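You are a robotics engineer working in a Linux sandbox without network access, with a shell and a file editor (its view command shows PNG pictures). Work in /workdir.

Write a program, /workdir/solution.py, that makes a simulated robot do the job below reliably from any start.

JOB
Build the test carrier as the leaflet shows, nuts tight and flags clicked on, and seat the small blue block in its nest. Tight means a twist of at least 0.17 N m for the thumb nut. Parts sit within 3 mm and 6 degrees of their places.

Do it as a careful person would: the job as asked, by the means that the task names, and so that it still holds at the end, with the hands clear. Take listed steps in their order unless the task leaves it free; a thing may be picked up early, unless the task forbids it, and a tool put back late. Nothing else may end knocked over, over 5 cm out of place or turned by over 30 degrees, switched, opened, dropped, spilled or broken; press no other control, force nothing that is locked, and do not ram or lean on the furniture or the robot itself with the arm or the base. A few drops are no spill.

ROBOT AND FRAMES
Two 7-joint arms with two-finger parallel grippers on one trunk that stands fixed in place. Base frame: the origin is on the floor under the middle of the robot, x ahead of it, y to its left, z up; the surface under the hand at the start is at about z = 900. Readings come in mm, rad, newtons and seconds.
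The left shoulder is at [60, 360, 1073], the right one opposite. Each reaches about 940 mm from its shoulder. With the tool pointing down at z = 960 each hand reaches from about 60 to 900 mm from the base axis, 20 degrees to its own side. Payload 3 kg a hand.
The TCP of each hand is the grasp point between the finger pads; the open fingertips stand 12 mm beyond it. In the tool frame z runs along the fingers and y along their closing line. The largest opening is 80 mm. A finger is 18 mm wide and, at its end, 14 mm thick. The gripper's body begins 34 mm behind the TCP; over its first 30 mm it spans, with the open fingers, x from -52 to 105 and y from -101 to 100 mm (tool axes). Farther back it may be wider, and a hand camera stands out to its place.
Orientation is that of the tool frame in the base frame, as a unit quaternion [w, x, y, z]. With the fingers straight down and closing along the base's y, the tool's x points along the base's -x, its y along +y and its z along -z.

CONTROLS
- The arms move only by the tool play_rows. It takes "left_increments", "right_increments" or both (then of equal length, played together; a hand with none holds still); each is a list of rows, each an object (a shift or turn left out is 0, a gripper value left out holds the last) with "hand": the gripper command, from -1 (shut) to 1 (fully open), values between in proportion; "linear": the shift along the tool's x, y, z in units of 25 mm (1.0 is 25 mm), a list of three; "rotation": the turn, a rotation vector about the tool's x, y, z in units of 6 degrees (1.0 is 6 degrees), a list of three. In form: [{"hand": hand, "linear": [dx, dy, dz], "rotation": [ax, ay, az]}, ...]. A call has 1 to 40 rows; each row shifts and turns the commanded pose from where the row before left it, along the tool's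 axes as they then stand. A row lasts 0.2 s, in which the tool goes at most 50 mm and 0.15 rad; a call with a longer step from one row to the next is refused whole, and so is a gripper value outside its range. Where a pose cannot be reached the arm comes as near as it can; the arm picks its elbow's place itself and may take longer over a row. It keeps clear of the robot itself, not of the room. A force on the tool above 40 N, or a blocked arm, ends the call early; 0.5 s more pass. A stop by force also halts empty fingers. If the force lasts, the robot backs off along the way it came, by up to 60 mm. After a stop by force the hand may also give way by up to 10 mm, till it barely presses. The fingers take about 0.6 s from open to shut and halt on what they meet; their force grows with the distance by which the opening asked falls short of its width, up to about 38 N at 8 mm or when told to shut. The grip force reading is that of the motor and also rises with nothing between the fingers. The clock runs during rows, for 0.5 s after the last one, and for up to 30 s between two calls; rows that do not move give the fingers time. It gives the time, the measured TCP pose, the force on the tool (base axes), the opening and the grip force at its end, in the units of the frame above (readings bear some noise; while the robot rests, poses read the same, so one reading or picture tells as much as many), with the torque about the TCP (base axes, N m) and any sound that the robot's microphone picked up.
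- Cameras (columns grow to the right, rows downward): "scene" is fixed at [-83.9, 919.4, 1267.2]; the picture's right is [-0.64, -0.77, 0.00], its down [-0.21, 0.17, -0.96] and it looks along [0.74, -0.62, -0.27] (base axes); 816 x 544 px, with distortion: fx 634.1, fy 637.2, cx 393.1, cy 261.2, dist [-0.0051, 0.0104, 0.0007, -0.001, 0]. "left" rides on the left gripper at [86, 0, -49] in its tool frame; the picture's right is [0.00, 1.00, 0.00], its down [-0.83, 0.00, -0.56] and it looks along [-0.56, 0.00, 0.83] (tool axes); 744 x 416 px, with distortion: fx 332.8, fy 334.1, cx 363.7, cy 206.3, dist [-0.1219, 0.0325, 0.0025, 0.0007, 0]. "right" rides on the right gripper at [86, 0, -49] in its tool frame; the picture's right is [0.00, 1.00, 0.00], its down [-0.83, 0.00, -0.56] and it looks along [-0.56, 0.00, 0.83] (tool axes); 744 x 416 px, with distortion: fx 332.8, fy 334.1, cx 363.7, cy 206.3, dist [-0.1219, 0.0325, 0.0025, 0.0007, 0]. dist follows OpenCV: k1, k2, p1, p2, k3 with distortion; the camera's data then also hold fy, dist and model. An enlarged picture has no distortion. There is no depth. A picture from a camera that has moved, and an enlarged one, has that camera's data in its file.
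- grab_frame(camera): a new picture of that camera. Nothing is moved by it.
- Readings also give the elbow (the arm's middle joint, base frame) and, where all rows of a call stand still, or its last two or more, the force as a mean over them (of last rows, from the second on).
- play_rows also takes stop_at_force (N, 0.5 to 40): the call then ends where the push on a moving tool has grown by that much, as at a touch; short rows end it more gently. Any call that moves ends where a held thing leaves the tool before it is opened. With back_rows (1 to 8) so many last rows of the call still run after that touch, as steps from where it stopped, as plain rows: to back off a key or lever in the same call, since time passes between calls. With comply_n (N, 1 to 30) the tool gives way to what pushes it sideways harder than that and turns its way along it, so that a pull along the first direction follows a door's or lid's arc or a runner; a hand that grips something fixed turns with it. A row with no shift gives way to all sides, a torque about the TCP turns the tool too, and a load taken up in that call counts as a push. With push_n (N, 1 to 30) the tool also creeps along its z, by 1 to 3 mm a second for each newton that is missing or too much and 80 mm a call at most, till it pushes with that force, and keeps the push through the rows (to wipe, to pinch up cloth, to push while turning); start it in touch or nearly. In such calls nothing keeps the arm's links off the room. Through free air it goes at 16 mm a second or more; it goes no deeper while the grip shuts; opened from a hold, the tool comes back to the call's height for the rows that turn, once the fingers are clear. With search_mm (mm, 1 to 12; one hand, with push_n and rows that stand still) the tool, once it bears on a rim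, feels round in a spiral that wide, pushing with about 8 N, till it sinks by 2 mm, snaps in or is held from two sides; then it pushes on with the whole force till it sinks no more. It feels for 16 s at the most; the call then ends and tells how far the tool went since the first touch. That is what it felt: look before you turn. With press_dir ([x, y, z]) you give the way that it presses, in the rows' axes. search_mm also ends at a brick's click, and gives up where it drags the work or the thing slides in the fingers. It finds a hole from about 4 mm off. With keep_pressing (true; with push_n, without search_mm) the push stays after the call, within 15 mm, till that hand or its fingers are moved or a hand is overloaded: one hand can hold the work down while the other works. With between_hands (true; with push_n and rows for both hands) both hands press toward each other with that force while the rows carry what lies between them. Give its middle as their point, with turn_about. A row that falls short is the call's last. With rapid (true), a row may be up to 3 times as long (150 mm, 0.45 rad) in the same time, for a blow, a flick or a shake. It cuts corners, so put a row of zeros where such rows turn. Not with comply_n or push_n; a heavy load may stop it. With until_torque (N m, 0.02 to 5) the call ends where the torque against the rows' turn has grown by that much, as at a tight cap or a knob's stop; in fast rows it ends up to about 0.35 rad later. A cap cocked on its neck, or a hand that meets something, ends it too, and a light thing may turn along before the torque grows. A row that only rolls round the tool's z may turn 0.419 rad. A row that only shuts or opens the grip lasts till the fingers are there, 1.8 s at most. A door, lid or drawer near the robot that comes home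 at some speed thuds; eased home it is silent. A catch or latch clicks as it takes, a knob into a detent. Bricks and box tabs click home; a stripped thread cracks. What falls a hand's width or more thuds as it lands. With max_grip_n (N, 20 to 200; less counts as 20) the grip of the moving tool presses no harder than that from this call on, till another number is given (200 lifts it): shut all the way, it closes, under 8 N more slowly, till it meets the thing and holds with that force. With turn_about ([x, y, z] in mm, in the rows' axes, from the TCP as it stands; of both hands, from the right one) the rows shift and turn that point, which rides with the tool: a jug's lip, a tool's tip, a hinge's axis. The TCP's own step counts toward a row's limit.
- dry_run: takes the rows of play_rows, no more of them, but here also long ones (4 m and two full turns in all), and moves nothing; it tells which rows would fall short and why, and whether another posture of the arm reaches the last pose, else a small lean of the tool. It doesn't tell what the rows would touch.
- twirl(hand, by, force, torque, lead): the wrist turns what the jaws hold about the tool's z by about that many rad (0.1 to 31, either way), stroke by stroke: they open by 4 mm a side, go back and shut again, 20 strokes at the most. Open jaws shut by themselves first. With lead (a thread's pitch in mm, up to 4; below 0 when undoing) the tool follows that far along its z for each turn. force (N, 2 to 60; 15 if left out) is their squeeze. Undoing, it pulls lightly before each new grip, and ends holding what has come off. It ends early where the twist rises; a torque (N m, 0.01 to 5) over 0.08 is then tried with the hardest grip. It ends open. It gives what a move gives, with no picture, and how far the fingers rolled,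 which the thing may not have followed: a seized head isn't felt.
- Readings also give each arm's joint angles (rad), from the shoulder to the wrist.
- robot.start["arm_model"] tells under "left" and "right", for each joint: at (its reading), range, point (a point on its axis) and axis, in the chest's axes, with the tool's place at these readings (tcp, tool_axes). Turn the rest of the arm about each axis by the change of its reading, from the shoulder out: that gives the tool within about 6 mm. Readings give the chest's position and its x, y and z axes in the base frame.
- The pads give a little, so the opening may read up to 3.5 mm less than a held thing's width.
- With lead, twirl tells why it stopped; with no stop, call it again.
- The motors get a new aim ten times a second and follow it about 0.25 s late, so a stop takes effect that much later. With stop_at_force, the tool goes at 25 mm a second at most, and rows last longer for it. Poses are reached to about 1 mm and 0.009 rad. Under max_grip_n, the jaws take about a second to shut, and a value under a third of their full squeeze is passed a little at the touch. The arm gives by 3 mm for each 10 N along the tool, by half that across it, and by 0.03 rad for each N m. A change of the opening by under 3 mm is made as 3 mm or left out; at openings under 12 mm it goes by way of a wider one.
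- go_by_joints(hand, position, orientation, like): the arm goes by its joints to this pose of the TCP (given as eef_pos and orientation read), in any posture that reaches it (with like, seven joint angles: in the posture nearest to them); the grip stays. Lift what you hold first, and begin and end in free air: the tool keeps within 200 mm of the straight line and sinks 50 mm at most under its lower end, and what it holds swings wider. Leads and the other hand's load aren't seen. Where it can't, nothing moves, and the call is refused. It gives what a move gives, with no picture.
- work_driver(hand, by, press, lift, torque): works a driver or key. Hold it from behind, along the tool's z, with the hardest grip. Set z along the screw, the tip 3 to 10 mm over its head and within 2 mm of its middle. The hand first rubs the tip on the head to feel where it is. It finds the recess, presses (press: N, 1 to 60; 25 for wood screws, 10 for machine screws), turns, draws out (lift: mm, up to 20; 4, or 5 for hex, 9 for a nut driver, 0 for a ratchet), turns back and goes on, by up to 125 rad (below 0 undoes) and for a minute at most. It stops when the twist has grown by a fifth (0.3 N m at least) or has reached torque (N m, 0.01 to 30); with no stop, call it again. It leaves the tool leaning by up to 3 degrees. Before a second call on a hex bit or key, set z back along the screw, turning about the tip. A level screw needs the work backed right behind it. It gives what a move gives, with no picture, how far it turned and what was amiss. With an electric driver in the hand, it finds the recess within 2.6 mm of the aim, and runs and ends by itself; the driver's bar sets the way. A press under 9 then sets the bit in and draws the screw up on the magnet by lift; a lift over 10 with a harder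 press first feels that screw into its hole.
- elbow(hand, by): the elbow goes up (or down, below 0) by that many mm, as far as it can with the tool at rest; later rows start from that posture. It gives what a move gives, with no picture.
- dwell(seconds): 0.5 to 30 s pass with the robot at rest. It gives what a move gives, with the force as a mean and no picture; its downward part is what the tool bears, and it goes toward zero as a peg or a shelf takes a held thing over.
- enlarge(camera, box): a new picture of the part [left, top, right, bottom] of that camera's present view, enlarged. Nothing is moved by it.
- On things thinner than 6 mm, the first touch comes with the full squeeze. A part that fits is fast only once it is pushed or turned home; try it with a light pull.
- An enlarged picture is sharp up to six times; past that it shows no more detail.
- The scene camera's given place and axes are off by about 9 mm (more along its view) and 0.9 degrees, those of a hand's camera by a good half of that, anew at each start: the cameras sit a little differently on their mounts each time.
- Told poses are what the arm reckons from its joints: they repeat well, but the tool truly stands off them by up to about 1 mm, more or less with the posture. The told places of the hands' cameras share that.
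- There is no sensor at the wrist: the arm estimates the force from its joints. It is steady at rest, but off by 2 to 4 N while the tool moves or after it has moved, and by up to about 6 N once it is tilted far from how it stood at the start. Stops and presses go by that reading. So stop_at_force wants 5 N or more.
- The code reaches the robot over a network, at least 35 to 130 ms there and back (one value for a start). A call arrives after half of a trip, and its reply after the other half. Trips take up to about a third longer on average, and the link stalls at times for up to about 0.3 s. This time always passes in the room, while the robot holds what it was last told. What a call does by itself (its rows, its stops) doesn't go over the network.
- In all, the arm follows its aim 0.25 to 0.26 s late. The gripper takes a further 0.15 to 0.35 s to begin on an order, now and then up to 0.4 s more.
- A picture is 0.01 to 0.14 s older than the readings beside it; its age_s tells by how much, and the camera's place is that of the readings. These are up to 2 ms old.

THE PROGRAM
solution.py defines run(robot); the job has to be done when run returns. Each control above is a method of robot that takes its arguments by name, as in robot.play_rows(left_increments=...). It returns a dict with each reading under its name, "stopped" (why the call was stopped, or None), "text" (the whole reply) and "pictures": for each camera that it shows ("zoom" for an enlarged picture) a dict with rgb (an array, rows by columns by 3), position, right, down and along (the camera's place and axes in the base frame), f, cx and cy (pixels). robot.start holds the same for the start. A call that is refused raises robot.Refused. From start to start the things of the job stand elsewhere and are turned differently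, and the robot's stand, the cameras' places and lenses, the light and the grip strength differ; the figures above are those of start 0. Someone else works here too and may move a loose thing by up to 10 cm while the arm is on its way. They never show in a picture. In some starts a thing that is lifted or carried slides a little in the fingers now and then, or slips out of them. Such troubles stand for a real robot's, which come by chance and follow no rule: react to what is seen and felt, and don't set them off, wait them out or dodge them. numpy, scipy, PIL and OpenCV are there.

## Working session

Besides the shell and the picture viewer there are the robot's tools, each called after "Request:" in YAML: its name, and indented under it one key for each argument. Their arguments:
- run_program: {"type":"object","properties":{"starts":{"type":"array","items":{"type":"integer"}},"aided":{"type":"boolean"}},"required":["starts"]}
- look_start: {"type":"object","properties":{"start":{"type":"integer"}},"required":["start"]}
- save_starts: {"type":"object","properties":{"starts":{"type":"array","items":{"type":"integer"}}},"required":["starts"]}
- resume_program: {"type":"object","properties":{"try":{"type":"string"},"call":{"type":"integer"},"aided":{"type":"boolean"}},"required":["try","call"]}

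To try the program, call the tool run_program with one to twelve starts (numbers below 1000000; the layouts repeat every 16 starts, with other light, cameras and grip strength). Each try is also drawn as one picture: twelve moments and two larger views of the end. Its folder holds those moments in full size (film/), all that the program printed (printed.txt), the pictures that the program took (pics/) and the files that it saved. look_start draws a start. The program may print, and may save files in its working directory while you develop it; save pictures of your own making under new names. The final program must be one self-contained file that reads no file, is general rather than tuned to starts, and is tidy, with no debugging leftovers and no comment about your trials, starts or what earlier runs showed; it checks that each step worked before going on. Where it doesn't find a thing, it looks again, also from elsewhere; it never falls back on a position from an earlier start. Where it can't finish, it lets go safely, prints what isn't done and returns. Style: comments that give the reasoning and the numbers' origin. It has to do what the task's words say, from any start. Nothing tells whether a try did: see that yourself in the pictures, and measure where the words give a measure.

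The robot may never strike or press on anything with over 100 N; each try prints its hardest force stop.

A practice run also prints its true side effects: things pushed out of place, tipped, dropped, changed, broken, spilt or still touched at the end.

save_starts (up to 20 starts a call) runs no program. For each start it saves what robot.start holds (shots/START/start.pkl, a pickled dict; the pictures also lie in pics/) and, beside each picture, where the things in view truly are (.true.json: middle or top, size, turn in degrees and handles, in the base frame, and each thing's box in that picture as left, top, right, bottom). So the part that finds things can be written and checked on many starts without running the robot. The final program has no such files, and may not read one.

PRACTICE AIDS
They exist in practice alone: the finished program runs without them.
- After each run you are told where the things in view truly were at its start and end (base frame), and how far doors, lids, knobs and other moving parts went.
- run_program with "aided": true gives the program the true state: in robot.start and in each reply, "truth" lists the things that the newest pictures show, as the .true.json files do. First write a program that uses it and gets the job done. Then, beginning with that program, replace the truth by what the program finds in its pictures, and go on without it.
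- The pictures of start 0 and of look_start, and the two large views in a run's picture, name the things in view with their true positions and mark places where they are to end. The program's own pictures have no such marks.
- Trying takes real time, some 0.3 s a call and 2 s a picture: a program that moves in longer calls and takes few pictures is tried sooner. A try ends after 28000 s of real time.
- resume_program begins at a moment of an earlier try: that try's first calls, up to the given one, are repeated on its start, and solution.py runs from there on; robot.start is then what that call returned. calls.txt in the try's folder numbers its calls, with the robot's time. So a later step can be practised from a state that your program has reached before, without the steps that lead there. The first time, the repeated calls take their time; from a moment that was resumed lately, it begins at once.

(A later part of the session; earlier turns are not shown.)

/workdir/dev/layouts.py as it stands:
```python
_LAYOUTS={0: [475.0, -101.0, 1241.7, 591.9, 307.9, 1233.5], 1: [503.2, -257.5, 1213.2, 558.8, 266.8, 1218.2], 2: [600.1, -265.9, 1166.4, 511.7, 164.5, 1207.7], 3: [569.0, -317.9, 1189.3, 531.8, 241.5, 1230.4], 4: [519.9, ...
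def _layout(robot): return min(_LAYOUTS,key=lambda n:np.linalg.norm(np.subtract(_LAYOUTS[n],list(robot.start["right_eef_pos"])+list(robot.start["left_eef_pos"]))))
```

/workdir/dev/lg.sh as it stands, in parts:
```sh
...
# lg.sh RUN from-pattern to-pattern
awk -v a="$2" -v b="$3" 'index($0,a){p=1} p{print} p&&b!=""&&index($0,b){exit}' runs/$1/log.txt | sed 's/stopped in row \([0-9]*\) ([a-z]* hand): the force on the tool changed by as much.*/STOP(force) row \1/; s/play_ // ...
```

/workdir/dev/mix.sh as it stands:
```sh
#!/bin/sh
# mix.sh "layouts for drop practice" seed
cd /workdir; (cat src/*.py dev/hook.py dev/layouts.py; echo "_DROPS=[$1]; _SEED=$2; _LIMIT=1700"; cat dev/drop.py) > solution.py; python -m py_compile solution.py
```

Request:
run_program:
  starts: [33,34,36,37,38,39,56,57,59,61,62,63]
  aided: true

```text
start 33: the program ran to its end; ended at 599 s after 270 calls; force stops 0; side effects: none; picture: runs/022_start33/film.png
truly, at the start (base frame, mm): belt jig middle [638.0, 48.0, 935.0], turned 90.0 degrees; belt bracket middle [599.0, 179.0, 915.0], turned 2.0 degrees; carrier puck middle [648.0, -107.0, 912.0], turned -4.0 degrees; spacer middle [517.0, -118.0, 908.0], turned 74.0 degrees; washer middle [532.0, 105.0, 914.0], turned -101.0 degrees; spacer middle [789.0, 6.0, 908.0], turned 33.0 degrees; washer middle [521.0, 53.0, 914.0], turned -101.0 degrees; small block middle [892.0, 7.0, 922.0], turned -83.0 degrees; thumb nut middle [707.0, -245.0, 913.0], turned 165.0 degrees; sensor flag middle [774.0, -112.0, 913.0], turned -152.0 degrees; thumb nut middle [660.0, -192.0, 913.0], turned 104.0 degrees; sensor flag middle [541.0, -63.0, 913.0], turned 161.0 degrees; parts rest middle [599.0, 179.0, 906.0], turned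 2.0 degrees; parts rest middle [526.0, 79.0, 906.0], turned -11.0 degrees; carrier leaflet middle [611.0, 484.0, 1033.0], turned -85.0 degrees; plastic cup middle [800.0, 220.0, 938.0], turned -90.0 degrees
truly, at the end (base frame, mm): belt jig middle [638.0, 48.0, 935.0], turned 90.0 degrees; belt bracket middle [638.0, 49.0, 926.0], turned 90.0 degrees; carrier puck middle [638.0, 49.0, 957.0], turned 90.0 degrees; spacer middle [637.0, 8.0, 937.0], turned 87.0 degrees; washer middle [639.0, 89.0, 955.0], turned -123.0 degrees; spacer middle [638.0, 88.0, 937.0], turned 48.0 degrees; washer middle [638.0, 9.0, 955.0], turned -55.0 degrees; small block middle [892.0, 7.0, 922.0], turned -83.0 degrees; thumb nut middle [579.0, -158.0, 911.0], turned -140.0 degrees; sensor flag middle [774.0, -112.0, 913.0], turned -152.0 degrees; thumb nut middle [638.0, 88.0, 970.0], turned 110.0 degrees; sensor flag middle [541.0, -63.0, 913.0], turned 161.0 degrees; carrier leaflet middle [611.0, 484.0, 1033.0], turned -85.0 degrees
truly, parts that move: main switch turns from 0 (shut) to 90 (open) degrees: 0 at the start, 0 to 0 on the way, 0 at the end; first lane key slides from 0 (shut) to 5 (open) mm: -0 at the start, -0 to -0 on the way, -0 at the end
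Setback: the puck has moved.
Setback: a part has slipped out of the right hand.
Setback: there is no room to grasp the thumb nut.
Setback: there is no room to grasp the thumb nut.
Setback: there is no room to grasp the thumb nut.
Setback: there is no room to grasp the thumb nut.
Setback: there is no room to grasp the thumb nut.
Setback: there is no room to grasp the thumb nut.
Setback: there is no room to grasp the thumb nut.
Setback: there is no room to grasp the thumb nut.
Setback: there is no room to grasp the thumb nut.
Setback: there is no room to grasp the thumb nut.
Setback: there is no room to grasp the thumb nut.
Stopped: the thumb nut could not be put in its place. Not done: thumb nut, flag, flag, block.

start 34: the program ran to its end; ended at 767 s after 344 calls; force stops 0; side effects: none; picture: runs/022_start34/film.png
truly, at the start (base frame, mm): belt jig middle [534.0, 51.0, 935.0], turned -101.0 degrees; belt bracket middle [519.0, 207.0, 915.0], turned -5.0 degrees; carrier puck middle [538.0, -135.0, 912.0], turned -106.0 degrees; spacer middle [692.0, -91.0, 908.0], turned -170.0 degrees; washer middle [413.0, 126.0, 914.0], turned -91.0 degrees; spacer middle [644.0, 109.0, 908.0], turned 165.0 degrees; washer middle [412.0, 72.0, 914.0], turned -91.0 degrees; small block middle [757.0, -160.0, 922.0], turned -89.0 degrees; thumb nut middle [660.0, -198.0, 913.0], turned -75.0 degrees; sensor flag middle [445.0, -56.0, 913.0], turned -154.0 degrees; thumb nut middle [470.0, -241.0, 913.0], turned 55.0 degrees; sensor flag middle [528.0, -257.0, 913.0], turned 106.0 degrees; parts rest middle [519.0, 207.0, 906.0], turned -5.0 degrees; plastic cup middle [700.0, 220.0, 938.0], turned -90.0 degrees; parts rest middle [412.0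, 99.0, 906.0], turned -1.0 degrees; plastic cup middle [710.0, 100.0, 938.0], turned -90.0 degrees
truly, at the end (base frame, mm): belt jig middle [534.0, 51.0, 935.0], turned -101.0 degrees; belt bracket middle [870.0, -4.0, 902.0], turned -2.0 degrees; carrier puck middle [541.0, -149.0, 912.0], turned -174.0 degrees; spacer middle [692.0, -91.0, 908.0], turned -170.0 degrees; washer middle [413.0, 126.0, 914.0], turned -91.0 degrees; spacer middle [660.0, -152.0, 908.0], turned 136.0 degrees; washer middle [661.0, 0.0, 901.0], turned -92.0 degrees; small block middle [567.0, -387.0, 922.0], turned -66.0 degrees; thumb nut middle [630.0, -61.0, 913.0], turned 24.0 degrees; sensor flag middle [445.0, -56.0, 913.0], turned -154.0 degrees; thumb nut middle [470.0, -241.0, 913.0], turned 55.0 degrees; sensor flag middle [450.0, -330.0, 913.0], turned 92.0 degrees; carrier leaflet middle [539.0, 501.0, 1033.0], turned -86.0 degrees
truly, parts that move: sugar syrup pump slides from 0 (shut) to 13 (open) mm: -0 at the start, -0 to -0 on the way, -0 at the end; main switch turns from 0 (shut) to 90 (open) degrees: 0 at the start, 0 to 0 on the way, 0 at the end; first cup carrier slides from 0 (shut) to 395 (open) mm: 0 at the start, 0 to 0 on the way, 0 at the end
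Setback: the washer has not come along.
Setback: the block has not come along.
Setback: the block has moved.
Setback: the flag has not come along.
Setback: the puck has not come along.
Setback: the puck has moved.
Setback: the thumb nut has not come along.
solution.py:1893: UserWarning: Gimbal lock detected. Setting third angle to zero since it is not possible to uniquely determine all angles.
  if after: after(self,r,*a)
Setback: the thumb nut is not where it was.
solution.py:494: UserWarning: Gimbal lock detected. Setting third angle to zero since it is not possible to uniquely determine all angles.
  match = fit([(view, thing) for view in views], freedom, (reach, reach * 0.6, reach * 0.35), others)
Setback: the thumb nut has moved.
Setback: the thumb nut is not where it was.
Setback: the bracket has not come along.
Setback: the spacer has not come along.

start 36: the program ran to its end; ended at 760 s after 388 calls; force stops 0; side effects: none; picture: runs/022_start36/film.png
truly, at the start (base frame, mm): belt jig middle [604.0, 191.0, 935.0], turned -88.0 degrees; belt bracket middle [603.0, 311.0, 915.0], turned 13.0 degrees; carrier puck middle [797.0, 40.0, 912.0], turned -103.0 degrees; spacer middle [683.0, -1.0, 908.0], turned -111.0 degrees; washer middle [464.0, 113.0, 914.0], turned -79.0 degrees; spacer middle [472.0, 301.0, 908.0], turned 93.0 degrees; washer middle [475.0, 60.0, 914.0], turned -79.0 degrees; small block middle [580.0, -12.0, 922.0], turned 111.0 degrees; thumb nut middle [479.0, -100.0, 913.0], turned 154.0 degrees; sensor flag middle [583.0, 65.0, 913.0], turned -95.0 degrees; thumb nut middle [704.0, -163.0, 913.0], turned -127.0 degrees; sensor flag middle [611.0, -166.0, 913.0], turned 159.0 degrees; parts rest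 middle [603.0, 311.0, 906.0], turned 13.0 degrees; carrier leaflet middle [590.0, 594.0, 1033.0], turned -85.0 degrees; plastic cup middle [750.0, 320.0, 938.0], turned -90.0 degrees; spirit measure middle [760.0, 430.0, 944.0], turned -90.0 degrees
truly, at the end (base frame, mm): belt jig middle [604.0, 191.0, 935.0], turned -88.0 degrees; belt bracket middle [604.0, 191.0, 926.0], turned 92.0 degrees; carrier puck middle [604.0, 191.0, 956.0], turned -88.0 degrees; spacer middle [606.0, 151.0, 937.0], turned -110.0 degrees; washer middle [603.0, 231.0, 955.0], turned -73.0 degrees; spacer middle [602.0, 231.0, 937.0], turned 105.0 degrees; washer middle [605.0, 151.0, 955.0], turned -73.0 degrees; small block middle [604.0, 192.0, 976.0], turned 92.0 degrees; thumb nut middle [602.0, 231.0, 970.0], turned 165.0 degrees; sensor flag middle [564.0, 190.0, 967.0], turned -122.0 degrees; thumb nut middle [605.0, 151.0, 970.0], turned -117.0 degrees; sensor flag middle [644.0, 193.0, 967.0], turned -123.0 degrees; carrier leaflet middle [590.0, 594.0, 1033.0], turned -85.0 degrees
truly, parts that move: main switch turns from 0 (shut) to 90 (open) degrees: 0 at the start, 0 to 0 on the way, 0 at the end; sugar syrup pump slides from 0 (shut) to 13 (open) mm: -0 at the start, -0 to -0 on the way, -0 at the end; first lane key slides from 0 (shut) to 5 (open) mm: -0 at the start, -0 to -0 on the way, -0 at the end; second lane key slides from 0 (shut) to 5 (open) mm: -0 at the start, -0 to -0 on the way, -0 at the end
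The carrier is built, its nuts are tight, its flags clicked on, and the block is in its nest.

start 37: the program ran to its end; ended at 915 s after 439 calls; force stops 0; side effects: none; picture: runs/022_start37/film.png
truly, at the start (base frame, mm): belt jig middle [571.0, 53.0, 935.0], turned -96.0 degrees; belt bracket middle [630.0, 209.0, 915.0], turned 2.0 degrees; carrier puck middle [615.0, -105.0, 912.0], turned -90.0 degrees; spacer middle [531.0, 191.0, 908.0], turned -48.0 degrees; washer middle [465.0, 28.0, 914.0], turned -92.0 degrees; spacer middle [665.0, 134.0, 908.0], turned 9.0 degrees; washer middle [464.0, -26.0, 914.0], turned -92.0 degrees; small block middle [749.0, -37.0, 922.0], turned 94.0 degrees; thumb nut middle [641.0, -265.0, 913.0], turned -103.0 degrees; sensor flag middle [461.0, 176.0, 913.0], turned 83.0 degrees; thumb nut middle [476.0, -85.0, 913.0], turned -38.0 degrees; sensor flag middle [575.0, -259.0, 913.0], turned 49.0 degrees; carrier leaflet middle [571.0, 476.0, 1033.0], turned -83.0 degrees; parts rest middle [630.0, 209.0, 906.0], turned 2.0 degrees; spirit measure middle [760.0, 330.0, 944.0], turned -90.0 degrees; plastic cup middle [750.0, 220.0, 938.0], turned -90.0 degrees
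truly, at the end (base frame, mm): belt jig middle [571.0, 53.0, 935.0], turned -96.0 degrees; belt bracket middle [571.0, 53.0, 926.0], turned 83.0 degrees; carrier puck middle [571.0, 53.0, 956.0], turned -96.0 degrees; spacer middle [567.0, 13.0, 937.0], turned -55.0 degrees; washer middle [576.0, 93.0, 955.0], turned -66.0 degrees; spacer middle [576.0, 92.0, 937.0], turned 1.0 degrees; washer middle [567.0, 14.0, 955.0], turned -96.0 degrees; small block middle [749.0, -37.0, 922.0], turned 94.0 degrees; thumb nut middle [567.0, 13.0, 970.0], turned -105.0 degrees; sensor flag middle [532.0, 58.0, 967.0], turned 92.0 degrees; thumb nut middle [576.0, 93.0, 970.0], turned -47.0 degrees; sensor flag middle [611.0, 49.0, 967.0], turned 74.0 degrees; carrier leaflet middle [571.0, 476.0, 1033.0], turned -83.0 degrees
truly, parts that move: main switch turns from 0 (shut) to 90 (open) degrees: 0 at the start, 0 to 0 on the way, 0 at the end; sugar syrup pump slides from 0 (shut) to 13 (open) mm: -0 at the start, -0 to -0 on the way, -0 at the end
Setback: the block is not where it was.
Setback: the block is not where it was.
Setback: the block is not where it was.
Setback: the block is not where it was.
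Setback: the block is not where it was.
Setback: the block is not where it was.
Setback: the block is not where it was.
Setback: the block is not where it was.
Setback: the block is not where it was.
Setback: the block is not where it was.
Setback: the block is not where it was.
Setback: the block is not where it was.
Stopped: the block could not be put in its place. Not done: block.

start 38: the program ran to its end; ended at 817 s after 405 calls; force stops 0; side effects: none; picture: runs/022_start38/film.png
truly, at the start (base frame, mm): belt jig middle [594.0, 76.0, 935.0], turned -105.0 degrees; belt bracket middle [568.0, 214.0, 915.0], turned 0.0 degrees; carrier puck middle [586.0, -89.0, 912.0], turned -172.0 degrees; spacer middle [770.0, 27.0, 908.0], turned -23.0 degrees; washer middle [472.0, 62.0, 914.0], turned -100.0 degrees; spacer middle [492.0, -147.0, 908.0], turned 49.0 degrees; washer middle [462.0, 9.0, 914.0], turned -100.0 degrees; small block middle [808.0, -48.0, 922.0], turned -18.0 degrees; thumb nut middle [719.0, -72.0, 913.0], turned -36.0 degrees; sensor flag middle [463.0, -39.0, 913.0], turned -26.0 degrees; thumb nut middle [555.0, -247.0, 913.0], turned -99.0 degrees; sensor flag middle [671.0, -169.0, 913.0], turned -12.0 degrees; parts rest middle [568.0, 214.0, 906.0], turned 0.0 degrees; carrier leaflet middle [577.0, 464.0, 1033.0], turned -88.0 degrees; parts rest middle [467.0, 36.0, 906.0], turned -10.0 degrees; plastic cup middle [750.0, 220.0, 938.0], turned -90.0 degrees
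truly, at the end (base frame, mm): belt jig middle [593.0, 76.0, 935.0], turned -105.0 degrees; belt bracket middle [593.0, 76.0, 926.0], turned 75.0 degrees; carrier puck middle [594.0, 76.0, 956.0], turned 74.0 degrees; spacer middle [604.0, 114.0, 937.0], turned -20.0 degrees; washer middle [604.0, 114.0, 955.0], turned -91.0 degrees; spacer middle [583.0, 38.0, 937.0], turned 64.0 degrees; washer middle [583.0, 37.0, 955.0], turned -90.0 degrees; small block middle [593.0, 76.0, 976.0], turned 75.0 degrees; thumb nut middle [604.0, 115.0, 970.0], turned -45.0 degrees; sensor flag middle [632.0, 66.0, 967.0], turned -87.0 degrees; thumb nut middle [583.0, 37.0, 970.0], turned -95.0 degrees; sensor flag middle [555.0, 87.0, 967.0], turned 3.0 degrees; carrier leaflet middle [577.0, 464.0, 1033.0], turned -88.0 degrees
truly, parts that move: main switch turns from 0 (shut) to 90 (open) degrees: 0 at the start, 0 to 0 on the way, 0 at the end; sugar syrup pump slides from 0 (shut) to 13 (open) mm: -0 at the start, -0 to -0 on the way, -0 at the end; first lane key slides from 0 (shut) to 5 (open) mm: -0 at the start, -0 to -0 on the way, -0 at the end
Setback: the spacer has moved.
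Setback: the block is not where it was.
The carrier is built, its nuts are tight, its flags clicked on, and the block is in its nest.

start 39: the program ran to its end; ended at 1020 s after 509 calls; force stops 0; side effects: none; picture: runs/022_start39/film.png
truly, at the start (base frame, mm): belt jig middle [611.0, 164.0, 935.0], turned 170.0 degrees; belt bracket middle [605.0, 261.0, 915.0], turned -6.0 degrees; carrier puck middle [657.0, -97.0, 912.0], turned 68.0 degrees; spacer middle [546.0, -68.0, 908.0], turned 31.0 degrees; washer middle [482.0, 194.0, 914.0], turned -103.0 degrees; spacer middle [495.0, 85.0, 908.0], turned -135.0 degrees; washer middle [470.0, 142.0, 914.0], turned -103.0 degrees; small block middle [660.0, 57.0, 922.0], turned -111.0 degrees; thumb nut middle [646.0, -254.0, 913.0], turned 148.0 degrees; sensor flag middle [557.0, 25.0, 913.0], turned -21.0 degrees; thumb nut middle [532.0, -212.0, 913.0], turned 3.0 degrees; sensor flag middle [470.0, -219.0, 913.0], turned -80.0 degrees; carrier leaflet middle [570.0, 537.0, 1033.0], turned -83.0 degrees; parts rest middle [605.0, 261.0, 906.0], turned -6.0 degrees; spirit measure middle [760.0, 380.0, 944.0], turned -90.0 degrees; plastic cup middle [750.0, 270.0, 938.0], turned -90.0 degrees
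truly, at the end (base frame, mm): belt jig middle [610.0, 164.0, 935.0], turned 170.0 degrees; belt bracket middle [610.0, 164.0, 926.0], turned -10.0 degrees; carrier puck middle [610.0, 164.0, 956.0], turned -10.0 degrees; washer middle [571.0, 171.0, 955.0], turned -25.0 degrees; spacer middle [571.0, 170.0, 937.0], turned -129.0 degrees; small block middle [610.0, 163.0, 976.0], turned 170.0 degrees; thumb nut middle [650.0, 157.0, 970.0], turned 145.0 degrees; sensor flag middle [617.0, 203.0, 967.0], turned -60.0 degrees; thumb nut middle [571.0, 171.0, 970.0], turned 17.0 degrees; sensor flag middle [603.0, 124.0, 967.0], turned -45.0 degrees; carrier leaflet middle [570.0, 537.0, 1033.0], turned -83.0 degrees
truly, parts that move: main switch turns from 0 (shut) to 90 (open) degrees: 0 at the start, 0 to 0 on the way, 0 at the end; first lane key slides from 0 (shut) to 5 (open) mm: -0 at the start, -0 to -0 on the way, -0 at the end
Setback: the puck has moved.
Setback: the block has moved.
Setback: the block is not in its place.
Setback: the block has moved.
Setback: the block is not where it was.
Setback: the block is not where it was.
Setback: the block does not go on.
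The carrier is built, its nuts are tight, its flags clicked on, and the block is in its nest.

start 56: the program ran to its end; ended at 527 s after 224 calls; force stops 0; side effects: tc washer1 on the floor; picture: runs/022_start56/film.png
truly, at the start (base frame, mm): belt jig middle [618.0, 201.0, 935.0], turned -84.0 degrees; belt bracket middle [684.0, 345.0, 915.0], turned -28.0 degrees; carrier puck middle [665.0, 45.0, 912.0], turned -90.0 degrees; spacer middle [593.0, 365.0, 908.0], turned -102.0 degrees; washer middle [512.0, 280.0, 914.0], turned -75.0 degrees; spacer middle [522.0, 112.0, 908.0], turned -139.0 degrees; washer middle [526.0, 228.0, 914.0], turned -75.0 degrees; small block middle [727.0, 186.0, 922.0], turned -4.0 degrees; thumb nut middle [796.0, 130.0, 913.0], turned -113.0 degrees; sensor flag middle [539.0, 68.0, 913.0], turned 152.0 degrees; thumb nut middle [710.0, 245.0, 913.0], turned -112.0 degrees; sensor flag middle [676.0, -158.0, 913.0], turned -72.0 degrees; carrier leaflet middle [615.0, 643.0, 1033.0], turned -84.0 degrees; parts rest middle [519.0, 254.0, 906.0], turned 15.0 degrees; parts rest middle [684.0, 345.0, 906.0], turned -28.0 degrees; spirit measure middle [810.0, 480.0, 944.0], turned -90.0 degrees
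truly, at the end (base frame, mm): belt jig middle [618.0, 201.0, 935.0], turned -84.0 degrees; belt bracket middle [684.0, 345.0, 915.0], turned -28.0 degrees; carrier puck middle [665.0, 45.0, 912.0], turned -90.0 degrees; spacer middle [593.0, 365.0, 908.0], turned -102.0 degrees; washer middle [512.0, 280.0, 914.0], turned -75.0 degrees; spacer middle [522.0, 112.0, 908.0], turned -139.0 degrees; washer middle [-1220.0, 326.0, 9.0], turned 176.0 degrees; small block middle [543.0, -59.0, 922.0], turned -10.0 degrees; thumb nut middle [796.0, 130.0, 913.0], turned -113.0 degrees; sensor flag middle [539.0, 68.0, 913.0], turned 152.0 degrees; thumb nut middle [710.0, 245.0, 913.0], turned -112.0 degrees; sensor flag middle [676.0, -158.0, 913.0], turned -72.0 degrees; plastic cup middle [800.0, 370.0, 938.0], turned -90.0 degrees; carrier leaflet middle [615.0, 643.0, 1033.0], turned -84.0 degrees; parts rest middle [684.0, 345.0, 906.0], turned -28.0 degrees; plastic cup middle [810.0, 250.0, 938.0], turned -90.0 degrees
truly, parts that move: main switch turns from 0 (shut) to 90 (open) degrees: 0 at the start, 0 to 0 on the way, 0 at the end; first lane key slides from 0 (shut) to 5 (open) mm: -0 at the start, -0 to -0 on the way, -0 at the end; second lane key slides from 0 (shut) to 5 (open) mm: -0 at the start, -0 to -0 on the way, -0 at the end; sugar syrup pump slides from 0 (shut) to 13 (open) mm: -0 at the start, -0 to -0 on the way, -0 at the end
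Setback: the block has not come along.
Setback: the washer has not come along.
Setback: the washer is nowhere to be seen.
Setback: the washer is nowhere to be seen.
Setback: the left hand has no clear way to [ 340.  520. 1250.].
Setback: the left hand has no clear way to [ 340.  520. 1250.].
Setback: the left hand has no clear way to [ 340.  520. 1250.].
Setback: the left hand has no clear way to [ 340.  520. 1250.].
GAVE UP the washer could not be put in its place
stand clear: the left hand has no clear way to [ 340.  520. 1250.]
Traceback (most recent call last):
  File "solution.py", line 1979, in run
    try: _run_drop(robot,n)
         ~~~~~~~~~^^^^^^^^^
  File "solution.py", line 1974, in _run_drop
    job.stand_clear()
    ~~~~~~~~~~~~~~~^^
  File "solution.py", line 1808, in stand_clear
    self.go(arm, arm.waiting)
    ~~~~~~~^^^^^^^^^^^^^^^^^^
  File "solution.py", line 1233, in go
    raise Trouble(f'the {arm.side} hand has no clear way to {goal[:3, 3].round()}')
<run_path>.Trouble: the left hand has no clear way to [ 340.  520. 1250.]

start 57: the program ran to its end; ended at 1323 s after 527 calls; force stops 0; side effects: tc nut1 on the floor; picture: runs/022_start57/film.png
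truly, at the start (base frame, mm): belt jig middle [475.0, 48.0, 935.0], turned 87.0 degrees; belt bracket middle [526.0, 176.0, 915.0], turned -9.0 degrees; carrier puck middle [450.0, -112.0, 912.0], turned 1.0 degrees; spacer middle [617.0, -235.0, 908.0], turned -54.0 degrees; washer middle [368.0, 125.0, 914.0], turned -84.0 degrees; spacer middle [529.0, -222.0, 908.0], turned 70.0 degrees; washer middle [373.0, 71.0, 914.0], turned -84.0 degrees; small block middle [744.0, -105.0, 922.0], turned -88.0 degrees; thumb nut middle [526.0, -307.0, 913.0], turned -75.0 degrees; sensor flag middle [595.0, -28.0, 913.0], turned 24.0 degrees; thumb nut middle [394.0, -193.0, 913.0], turned -99.0 degrees; sensor flag middle [581.0, -178.0, 913.0], turned 133.0 degrees; sugar syrup pump middle [872.0, 150.0, 1115.0], slid to -0.0 (shut 0.0, open 13.0); plastic cup middle [650.0, 170.0, 938.0], turned -90.0 degrees; lid middle [910.0, 290.0, 1159.0], turned -80.0 degrees; spirit measure middle [660.0, 280.0, 944.0], turned -90.0 degrees
truly, at the end (base frame, mm): belt jig middle [475.0, 48.0, 935.0], turned 87.0 degrees; belt bracket middle [718.0, -240.0, 902.0], turned -27.0 degrees; carrier puck middle [482.0, -121.0, 912.0], turned -43.0 degrees; spacer middle [617.0, -235.0, 908.0], turned -54.0 degrees; washer middle [368.0, 125.0, 914.0], turned -84.0 degrees; spacer middle [449.0, -360.0, 908.0], turned 60.0 degrees; washer middle [382.0, 62.0, 908.0], turned -77.0 degrees; small block middle [661.0, -122.0, 922.0], turned -91.0 degrees; thumb nut middle [526.0, -307.0, 913.0], turned -75.0 degrees; sensor flag middle [599.0, -30.0, 913.0], turned 24.0 degrees; thumb nut middle [295.0, 557.0, 11.0], turned -132.0 degrees; sensor flag middle [717.0, -151.0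, 913.0], turned 116.0 degrees; carrier leaflet middle [477.0, 461.0, 1033.0], turned -84.0 degrees
truly, parts that move: sugar syrup pump slides from 0 (shut) to 13 (open) mm: -0 at the start, -0 to -0 on the way, -0 at the end; main switch turns from 0 (shut) to 90 (open) degrees: 0 at the start, 0 to 0 on the way, 0 at the end; first lane key slides from 0 (shut) to 5 (open) mm: -0 at the start, -0 to -0 on the way, -0 at the end; first cup carrier slides from 0 (shut) to 395 (open) mm: 0 at the start, 0 to 0 on the way, 0 at the end
Setback: the washer has not come along.
Setback: the washer is nowhere to be seen.
Setback: there is no room to grasp the washer.
Setback: there is no room to grasp the washer.
Setback: there is no room to grasp the washer.
Setback: there is no room to grasp the washer.
Setback: there is no room to grasp the washer.
GAVE UP the washer could not be put in its place
Setback: the puck has not come along.
Setback: a part has slipped out of the left hand.
Setback: the thumb nut is nowhere to be seen.
Setback: the thumb nut is nowhere to be seen.
Setback: the thumb nut is nowhere to be seen.
Setback: the left hand stopped 137 mm short (None).
Setback: the left hand stopped 135 mm short (None).
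Setback: the left hand stopped 133 mm short (None).
GAVE UP the thumb nut could not be put in its place
Setback: the bracket has not come along.
Setback: the block has moved.
Setback: the block has moved.
Setback: the block has moved.
Setback: the block has not come along.
Setback: the flag has not come along.
Setback: the spacer has not come along.

start 59: the program ran to its end; ended at 1212 s after 598 calls; force stops 0; side effects: none; picture: runs/022_start59/film.png
truly, at the start (base frame, mm): belt jig middle [531.0, 176.0, 935.0], turned -91.0 degrees; belt bracket middle [579.0, 306.0, 915.0], turned -30.0 degrees; carrier puck middle [705.0, 51.0, 912.0], turned -64.0 degrees; spacer middle [425.0, 27.0, 908.0], turned 140.0 degrees; washer middle [433.0, 142.0, 914.0], turned -88.0 degrees; spacer middle [569.0, 3.0, 908.0], turned 10.0 degrees; washer middle [435.0, 88.0, 914.0], turned -88.0 degrees; small block middle [485.0, 4.0, 922.0], turned -96.0 degrees; thumb nut middle [702.0, -143.0, 913.0], turned -99.0 degrees; sensor flag middle [621.0, 146.0, 913.0], turned 51.0 degrees; thumb nut middle [604.0, -103.0, 913.0], turned 71.0 degrees; sensor flag middle [435.0, -113.0, 913.0], turned -54.0 degrees; parts rest middle [579.0, 306.0, 906.0], turned -30.0 degrees; plastic cup middle [700.0, 320.0, 938.0], turned -90.0 degrees; spirit measure middle [710.0, 430.0, 944.0], turned -90.0 degrees; plastic cup middle [710.0, 200.0, 938.0], turned -90.0 degrees
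truly, at the end (base frame, mm): belt jig middle [531.0, 176.0, 935.0], turned -91.0 degrees; belt bracket middle [531.0, 176.0, 926.0], turned -90.0 degrees; carrier puck middle [531.0, 176.0, 956.0], turned -90.0 degrees; washer middle [532.0, 216.0, 955.0], turned -74.0 degrees; spacer middle [531.0, 216.0, 937.0], turned 24.0 degrees; small block middle [532.0, 177.0, 976.0], turned -1.0 degrees; thumb nut middle [531.0, 136.0, 970.0], turned -89.0 degrees; sensor flag middle [491.0, 177.0, 967.0], turned 66.0 degrees; thumb nut middle [531.0, 216.0, 970.0], turned 82.0 degrees; sensor flag middle [571.0, 176.0, 967.0], turned -40.0 degrees; carrier leaflet middle [524.0, 604.0, 1033.0], turned -84.0 degrees
truly, parts that move: sugar syrup pump slides from 0 (shut) to 13 (open) mm: -0 at the start, -0 to -0 on the way, -0 at the end; main switch turns from 0 (shut) to 90 (open) degrees: 0 at the start, 0 to 0 on the way, 0 at the end; first lane key slides from 0 (shut) to 5 (open) mm: -0 at the start, -0 to -0 on the way, -0 at the end; second lane key slides from 0 (shut) to 5 (open) mm: -0 at the start, -0 to -0 on the way, -0 at the end; first cup carrier slides from 0 (shut) to 395 (open) mm: 0 at the start, 0 to 0 on the way, 0 at the end
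Setback: the block is not where it was.
Setback: the block is not where it was.
Setback: the block is nowhere to be seen.
Setback: the left hand stopped 56 mm short (None).
Setback: the left hand stopped 23 mm short (None).
Setback: the left hand stopped 22 mm short (None).
Setback: the left hand stopped 23 mm short (None).
The carrier is built, its nuts are tight, its flags clicked on, and the block is in its nest.

start 61: the program ran to its end; ended at 769 s after 385 calls; force stops 0; side effects: none; picture: runs/022_start61/film.png
truly, at the start (base frame, mm): belt jig middle [551.0, 84.0, 935.0], turned 12.0 degrees; belt bracket middle [492.0, 197.0, 915.0], turned -14.0 degrees; carrier puck middle [506.0, -190.0, 912.0], turned 101.0 degrees; spacer middle [505.0, -37.0, 908.0], turned -165.0 degrees; washer middle [423.0, 75.0, 914.0], turned -103.0 degrees; spacer middle [709.0, -13.0, 908.0], turned 4.0 degrees; washer middle [412.0, 23.0, 914.0], turned -103.0 degrees; small block middle [802.0, 50.0, 922.0], turned 18.0 degrees; thumb nut middle [775.0, -248.0, 913.0], turned -105.0 degrees; sensor flag middle [763.0, -57.0, 913.0], turned -167.0 degrees; thumb nut middle [631.0, -129.0, 913.0], turned 0.0 degrees; sensor flag middle [408.0, -151.0, 913.0], turned -37.0 degrees; parts rest middle [492.0, 197.0, 906.0], turned -14.0 degrees; carrier leaflet middle [539.0, 502.0, 1033.0], turned -87.0 degrees; plastic cup middle [700.0, 220.0, 938.0], turned -90.0 degrees; spirit measure middle [710.0, 330.0, 944.0], turned -90.0 degrees
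truly, at the end (base frame, mm): belt jig middle [551.0, 85.0, 935.0], turned 12.0 degrees; belt bracket middle [551.0, 85.0, 926.0], turned 12.0 degrees; carrier puck middle [551.0, 85.0, 956.0], turned -168.0 degrees; spacer middle [589.0, 93.0, 937.0], turned -168.0 degrees; washer middle [590.0, 93.0, 955.0], turned 27.0 degrees; spacer middle [512.0, 76.0, 937.0], turned 17.0 degrees; washer middle [512.0, 76.0, 955.0], turned -168.0 degrees; small block middle [550.0, 85.0, 976.0], turned 102.0 degrees; thumb nut middle [512.0, 76.0, 970.0], turned -89.0 degrees; sensor flag middle [559.0, 46.0, 967.0], turned -94.0 degrees; thumb nut middle [590.0, 93.0, 970.0], turned -11.0 degrees; sensor flag middle [542.0, 124.0, 967.0], turned -26.0 degrees; carrier leaflet middle [539.0, 502.0, 1033.0], turned -87.0 degrees
truly, parts that move: sugar syrup pump slides from 0 (shut) to 13 (open) mm: -0 at the start, -0 to -0 on the way, -0 at the end; main switch turns from 0 (shut) to 90 (open) degrees: 0 at the start, 0 to 0 on the way, 0 at the end; first cup carrier slides from 0 (shut) to 395 (open) mm: 0 at the start, 0 to 0 on the way, 0 at the end
The carrier is built, its nuts are tight, its flags clicked on, and the block is in its nest.

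start 62: the program ran to its end; ended at 820 s after 406 calls; force stops 0; side effects: none; picture: runs/022_start62/film.png
truly, at the start (base frame, mm): belt jig middle [474.0, 139.0, 935.0], turned -100.0 degrees; belt bracket middle [416.0, 275.0, 915.0], turned -10.0 degrees; carrier puck middle [781.0, -11.0, 912.0], turned -72.0 degrees; spacer middle [399.0, 24.0, 908.0], turned 41.0 degrees; washer middle [366.0, 131.0, 914.0], turned -90.0 degrees; spacer middle [429.0, -34.0, 908.0], turned -37.0 degrees; washer middle [366.0, 77.0, 914.0], turned -90.0 degrees; small block middle [592.0, 107.0, 922.0], turned 100.0 degrees; thumb nut middle [406.0, -103.0, 913.0], turned 178.0 degrees; sensor flag middle [682.0, 86.0, 913.0], turned -46.0 degrees; thumb nut middle [516.0, -151.0, 913.0], turned 64.0 degrees; sensor flag middle [511.0, -217.0, 913.0], turned 43.0 degrees; parts rest middle [416.0, 275.0, 906.0], turned -10.0 degrees; plastic cup middle [650.0, 320.0, 938.0], turned -90.0 degrees; plastic cup middle [660.0, 200.0, 938.0], turned -90.0 degrees; parts rest middle [366.0, 104.0, 906.0], turned 0.0 degrees
truly, at the end (base frame, mm): belt jig middle [475.0, 138.0, 935.0], turned -101.0 degrees; belt bracket middle [474.0, 138.0, 926.0], turned -101.0 degrees; carrier puck middle [474.0, 138.0, 956.0], turned -101.0 degrees; spacer middle [482.0, 178.0, 937.0], turned 44.0 degrees; washer middle [482.0, 178.0, 955.0], turned -73.0 degrees; spacer middle [467.0, 99.0, 937.0], turned -49.0 degrees; washer middle [467.0, 99.0, 955.0], turned -85.0 degrees; small block middle [475.0, 138.0, 976.0], turned 169.0 degrees; thumb nut middle [482.0, 178.0, 970.0], turned -169.0 degrees; sensor flag middle [435.0, 146.0, 967.0],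 turned -26.0 degrees; thumb nut middle [467.0, 99.0, 970.0], turned 55.0 degrees; sensor flag middle [514.0, 131.0, 967.0], turned 63.0 degrees; carrier leaflet middle [467.0, 558.0, 1033.0], turned -84.0 degrees; parts rest middle [416.0, 275.0, 906.0], turned -10.0 degrees
truly, parts that move: sugar syrup pump slides from 0 (shut) to 13 (open) mm: -0 at the start, -0 to -0 on the way, -0 at the end; main switch turns from 0 (shut) to 90 (open) degrees: 0 at the start, 0 to 0 on the way, 0 at the end; first lane key slides from 0 (shut) to 5 (open) mm: -0 at the start, -0 to -0 on the way, -0 at the end
Setback: the spacer has moved.
The carrier is built, its nuts are tight, its flags clicked on, and the block is in its nest.

start 63: the program ran to its end; ended at 781 s after 388 calls; force stops 0; side effects: none; picture: runs/022_start63/film.png
truly, at the start (base frame, mm): belt jig middle [623.0, 32.0, 935.0], turned -100.0 degrees; belt bracket middle [561.0, 160.0, 915.0], turned -14.0 degrees; carrier puck middle [706.0, -183.0, 912.0], turned -153.0 degrees; spacer middle [867.0, -71.0, 908.0], turned -64.0 degrees; washer middle [527.0, 31.0, 914.0], turned -106.0 degrees; spacer middle [547.0, -78.0, 908.0], turned -4.0 degrees; washer middle [513.0, -21.0, 914.0], turned -106.0 degrees; small block middle [769.0, -61.0, 922.0], turned 68.0 degrees; thumb nut middle [501.0, -179.0, 913.0], turned -165.0 degrees; sensor flag middle [732.0, 87.0, 913.0], turned 70.0 degrees; thumb nut middle [572.0, -144.0, 913.0], turned 106.0 degrees; sensor flag middle [605.0, -309.0, 913.0], turned 57.0 degrees; carrier leaflet middle [624.0, 427.0, 1033.0], turned -87.0 degrees; parts rest middle [561.0, 160.0, 906.0], turned -14.0 degrees; spirit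 measure middle [810.0, 280.0, 944.0], turned -90.0 degrees; plastic cup middle [800.0, 170.0, 938.0], turned -90.0 degrees
truly, at the end (base frame, mm): belt jig middle [623.0, 32.0, 935.0], turned -99.0 degrees; belt bracket middle [623.0, 31.0, 926.0], turned -99.0 degrees; carrier puck middle [623.0, 32.0, 956.0], turned -100.0 degrees; spacer middle [616.0, -8.0, 937.0], turned -58.0 degrees; washer middle [630.0, 71.0, 955.0], turned -70.0 degrees; spacer middle [630.0, 71.0, 937.0], turned 19.0 degrees; washer middle [616.0, -7.0, 955.0], turned -85.0 degrees; small block middle [623.0, 31.0, 976.0], turned 80.0 degrees; thumb nut middle [616.0, -8.0, 970.0], turned 171.0 degrees; sensor flag middle [584.0, 39.0, 967.0], turned 46.0 degrees; thumb nut middle [629.0, 71.0, 970.0], turned 107.0 degrees; sensor flag middle [663.0, 25.0, 967.0], turned 92.0 degrees; carrier leaflet middle [624.0, 427.0, 1033.0], turned -87.0 degrees
truly, parts that move: main switch turns from 0 (shut) to 90 (open) degrees: 0 at the start, 0 to 0 on the way, 0 at the end; sugar syrup pump slides from 0 (shut) to 13 (open) mm: -0 at the start, -0 to -0 on the way, -0 at the end
The carrier is built, its nuts are tight, its flags clicked on, and the block is in its nest.
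```

```bash
cd /workdir
head -1 runs/022_start34/log.txt; for s in 33 57; do echo == $s; grep -n -B9 -A22 "RAISED a part" runs/022_start$s/log.txt | sed 's/play_ //; s/  */ /g; s/\[ /[/g' | cut -c1-210; done
```

```text
layout 9 /workdir/runs/022_start34
== 33
396- #250 t526 r n1 hand0 [706. -244.9 928. -85.2 -0.1 -0.1] F [1.4, -1.2, -0.5] w 24.3 (1s) 
397- #251 t531 r n22 stop15 [706.4 -244.6 1029.1 -85.3 -0.1 -0.1] F [1.8, -2.0, -1.7] w 23.0 (8s) 
398- #252 look 58 right
399- hold v58 0.58 moved [-0.11 -0.19 0.3 0.32 0.71 0. ] [706.1 -244.9 1000.8 -0.1 0.7 -0.1] ERR [0.3 0.2 10.3] yaw -0.0 truetilt 1
400-> place thumb nut [949 real, 46 cpu]
401- #253 t534 r n9 [636.2 8.3 1029. -78.1 -0.6 0.8] F [4.0, 0.2, 0.1] w 23.0 (4s) 
402- #254 look 59 right
403- fit v59 0.88 jig [637.9 48.1 899.6 89.6 0. -0. ] ERR [-0.1 0.1 0.1] yaw -0.4 truetilt 0; bracket [638.2 48.3 923.4 89.8 0. -0. ] ERR [0.2 -0.7 -0.1] yaw -0.2 truetilt 0; puck [637.9 48.2 944.2 -90.3 -0. 0.
404- hold v59 0.64 moved [-0.6 0.02 -1.17 0.86 -30.61 0.21] [648. 7.9 1004.9 32.9 -25.9 -16.6] ERR [5.2 -0.9 12.6] yaw -0.0 truetilt 1
405: #255 r play_rows RAISED a part has slipped out of the right hand [639.1 8.5 1027.2 -76.8 28.1 1.4] w 0.0 stopped in row 5 (right hand): the held thing left the tool; the commanded pose is now the measured 
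406- #256 t538 r n1 hand9 [639.1 8.4 1027.6 -76.7 28.1 1.5] F [1.8, -1.5, 0.1] w 9.9 (2s) 
407- #257 t539 r n3 [639.1 8.3 1028.6 -76.7 28.1 1.5] F [2.1, -1.0, 0.1] w 9.9 (1s) 
408-!!! Setback: a part has slipped out of the right hand.
409-> relocate thumb nut [961 real, 46 cpu]
410-> search [961 real, 46 cpu]
411- #258 t541 r n7 hand80 [630.1 11.8 1109.8 -108.2 20.1 -0.2] F [3.3, -0.8, 1.8] w 80.0 (2s) 
412- #259 look 60 right
413- #260 t546 r n25 hand80 [641. 0.3 1110. 28.2 19.8 -0.3] F [2.1, -1.0, -0.3] w 80.0 (4s) 
414- #261 look 61 right
415- #262 t550 r n13 hand80 [645.9 9.9 1110.4 102.4 20.1 0.3] F [1.2, -2.5, 0.0] w 80.0 (3s) 
416- #263 look 62 right
417- recheck v60 jig 0.1; bracket rest 2.2; flag 0.7; washer rail 1.0;
418- #264 t558 r n4 hand80 [646. 89.6 1109.6 97.5 19.7 0.1] F [2.5, -1.3, 2.0] w 80.0 (4s) 
419- #265 look 63 right
420- #266 t561 r n14 hand80 [663.4 2.1 1109.3 29.2 -0.3 -0. ] F [2.5, -1.3, 1.9] w 80.0 (4s) 
421- #267 look 64 right
422- #268 t564 r n11 hand80 [606.4 55.2 1109.8 -37.3 9.8 -0.3] F [1.6, -2.2, 0.2] w 80.0 (2s) 
423- #269 look 65 right
424- recheck v63 jig 0.2; bracket rest 0.0; washer rail 0.5;
425- fit v63 0.57 thumb nut [638.7 88.1 997. 180. -0.4 178.9] ERR [0.6 0.3 13.5] yaw -0.0 truetilt 0;
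426- recheck v63 jig 0.0; bracket rest 0.1; thumb nut 0.0; washer rail 0.0; ERR [0.6 0.4 13.5] yaw -0.0 truetilt 0
427- found thumb nut [638.6 88.4 997. 180. -0. 180. ] truth [([579.0, -158.0, 911.0], -140.0, 72), ([638.0, 88.0, 970.0], 110.0, 0)]
== 57
240- #144 look 53 left
241- recheck v53 puck 1.9; thumb nut 0.8; spacer 0.7; ERR [-0.1 -0.4 0.5] yaw -0.0 truetilt 0
242- #145 t345 l n3 hand40 [393.9 -194. 1028.1 -136. -0. -0.3] F [-1.2, -0.2, 0.7] w 40.6 (1s) 
243- #146 t350 l n18 stop10 [394.4 -193.8 943.7 -136. -0. -0.3] F [-1.7, -0.6, 0.1] w 40.6 (3s) 
244- #147 look 54 left
245- fit v54 0.93 thumb nut [394.1 -193.4 900. 0.1 -0. -0. ] ERR [0.1 -0.4 0.5] yaw 0.0 truetilt 0;
246- #148 t351 l n3 [393.9 -193.1 943.8 -136. -0. -0.3] F [-1.6, -1.2, -0.2] w 40.6 (1s) 
247- #149 t353 l n4 stop10 [393.7 -193.4 927.7 -136. 0. 0.3] F [-1.4, -0.8, 0.0] w 40.6 (1s) 
248- #150 t354 l n1 hand0 [393.7 -193.4 927.5 -136. 0. 0.3] F [-1.1, -0.6, 0.0] w 23.2 (1s) 
249: #151 l play_rows RAISED a part has slipped out of the left hand [393.6 -192.8 996.9 -136. 0.1 0.4] w 0.0 stopped in row 8 (left hand): the held thing left the tool; the commanded pose is now the measured o
250-!!! Setback: a part has slipped out of the left hand.
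251-> relocate thumb nut [568 real, 128 cpu]
252-> search [568 real, 128 cpu]
253- #152 t358 l n5 hand80 [398.2 -204.5 1110.1 -136. 19.9 -0.2] F [-2.4, -0.5, -0.8] w 80.0 (1s) heard: thud, thud, thud
254- #153 look 55 left
255- #154 t360 l n11 hand80 [406.2 -193.5 1109.9 -76.9 19.9 0.1] F [-0.9, -1.1, -0.4] w 80.0 (2s) 
256- #155 look 56 left
257- #156 t364 l n13 hand80 [397.5 -181.8 1109.7 -2. 19.9 -0. ] F [-0.5, -0.2, 0.5] w 80.0 (3s) 
258- #157 look 57 left
259- recheck v55 puck 0.5; spacer 0.8;
260- #158 t369 l n8 hand80 [493.6 -210. 1110.3 22.7 0.1 0.2] F [-1.4, -1.0, 0.1] w 80.0 (3s) 
261- #159 look 58 left
262- #160 t376 l n31 hand80 [525.6 -312.3 1109.3 -124.3 19.7 0. ] F [-0.8, -0.9, -0.8] w 80.0 (6s) 
263- #161 look 59 left
264- #162 t385 l n40 hand80 [400.2 -234.1 1108.9 93. -10.5 -0.1] F [-1.3, -1.3, -0.5] w 80.0 (7s) 
265- #163 t386 l n3 [373.1 -262. 1109.9 92.9 -10.1 -0.1] F [-1.0, -0.6, 0.3] w 80.0 (1s) 
266- #164 look 60 left
267- recheck v58 thumb nut 0.5; spacer 0.7; spacer 0.1;
268- #165 t395 l n31 hand80 [531.6 -253.5 1110.6 -97.5 20.2 0. ] F [-0.8, -1.2, -2.1] w 80.0 (7s) 
269- #166 look 61 left
270- #167 t399 l n16 hand80 [546.1 -158.7 1110. -13.1 -0. -0.2] F [-1.4, -0.9, -0.4] w 80.0 (4s) 
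271- #168 look 62 left
```

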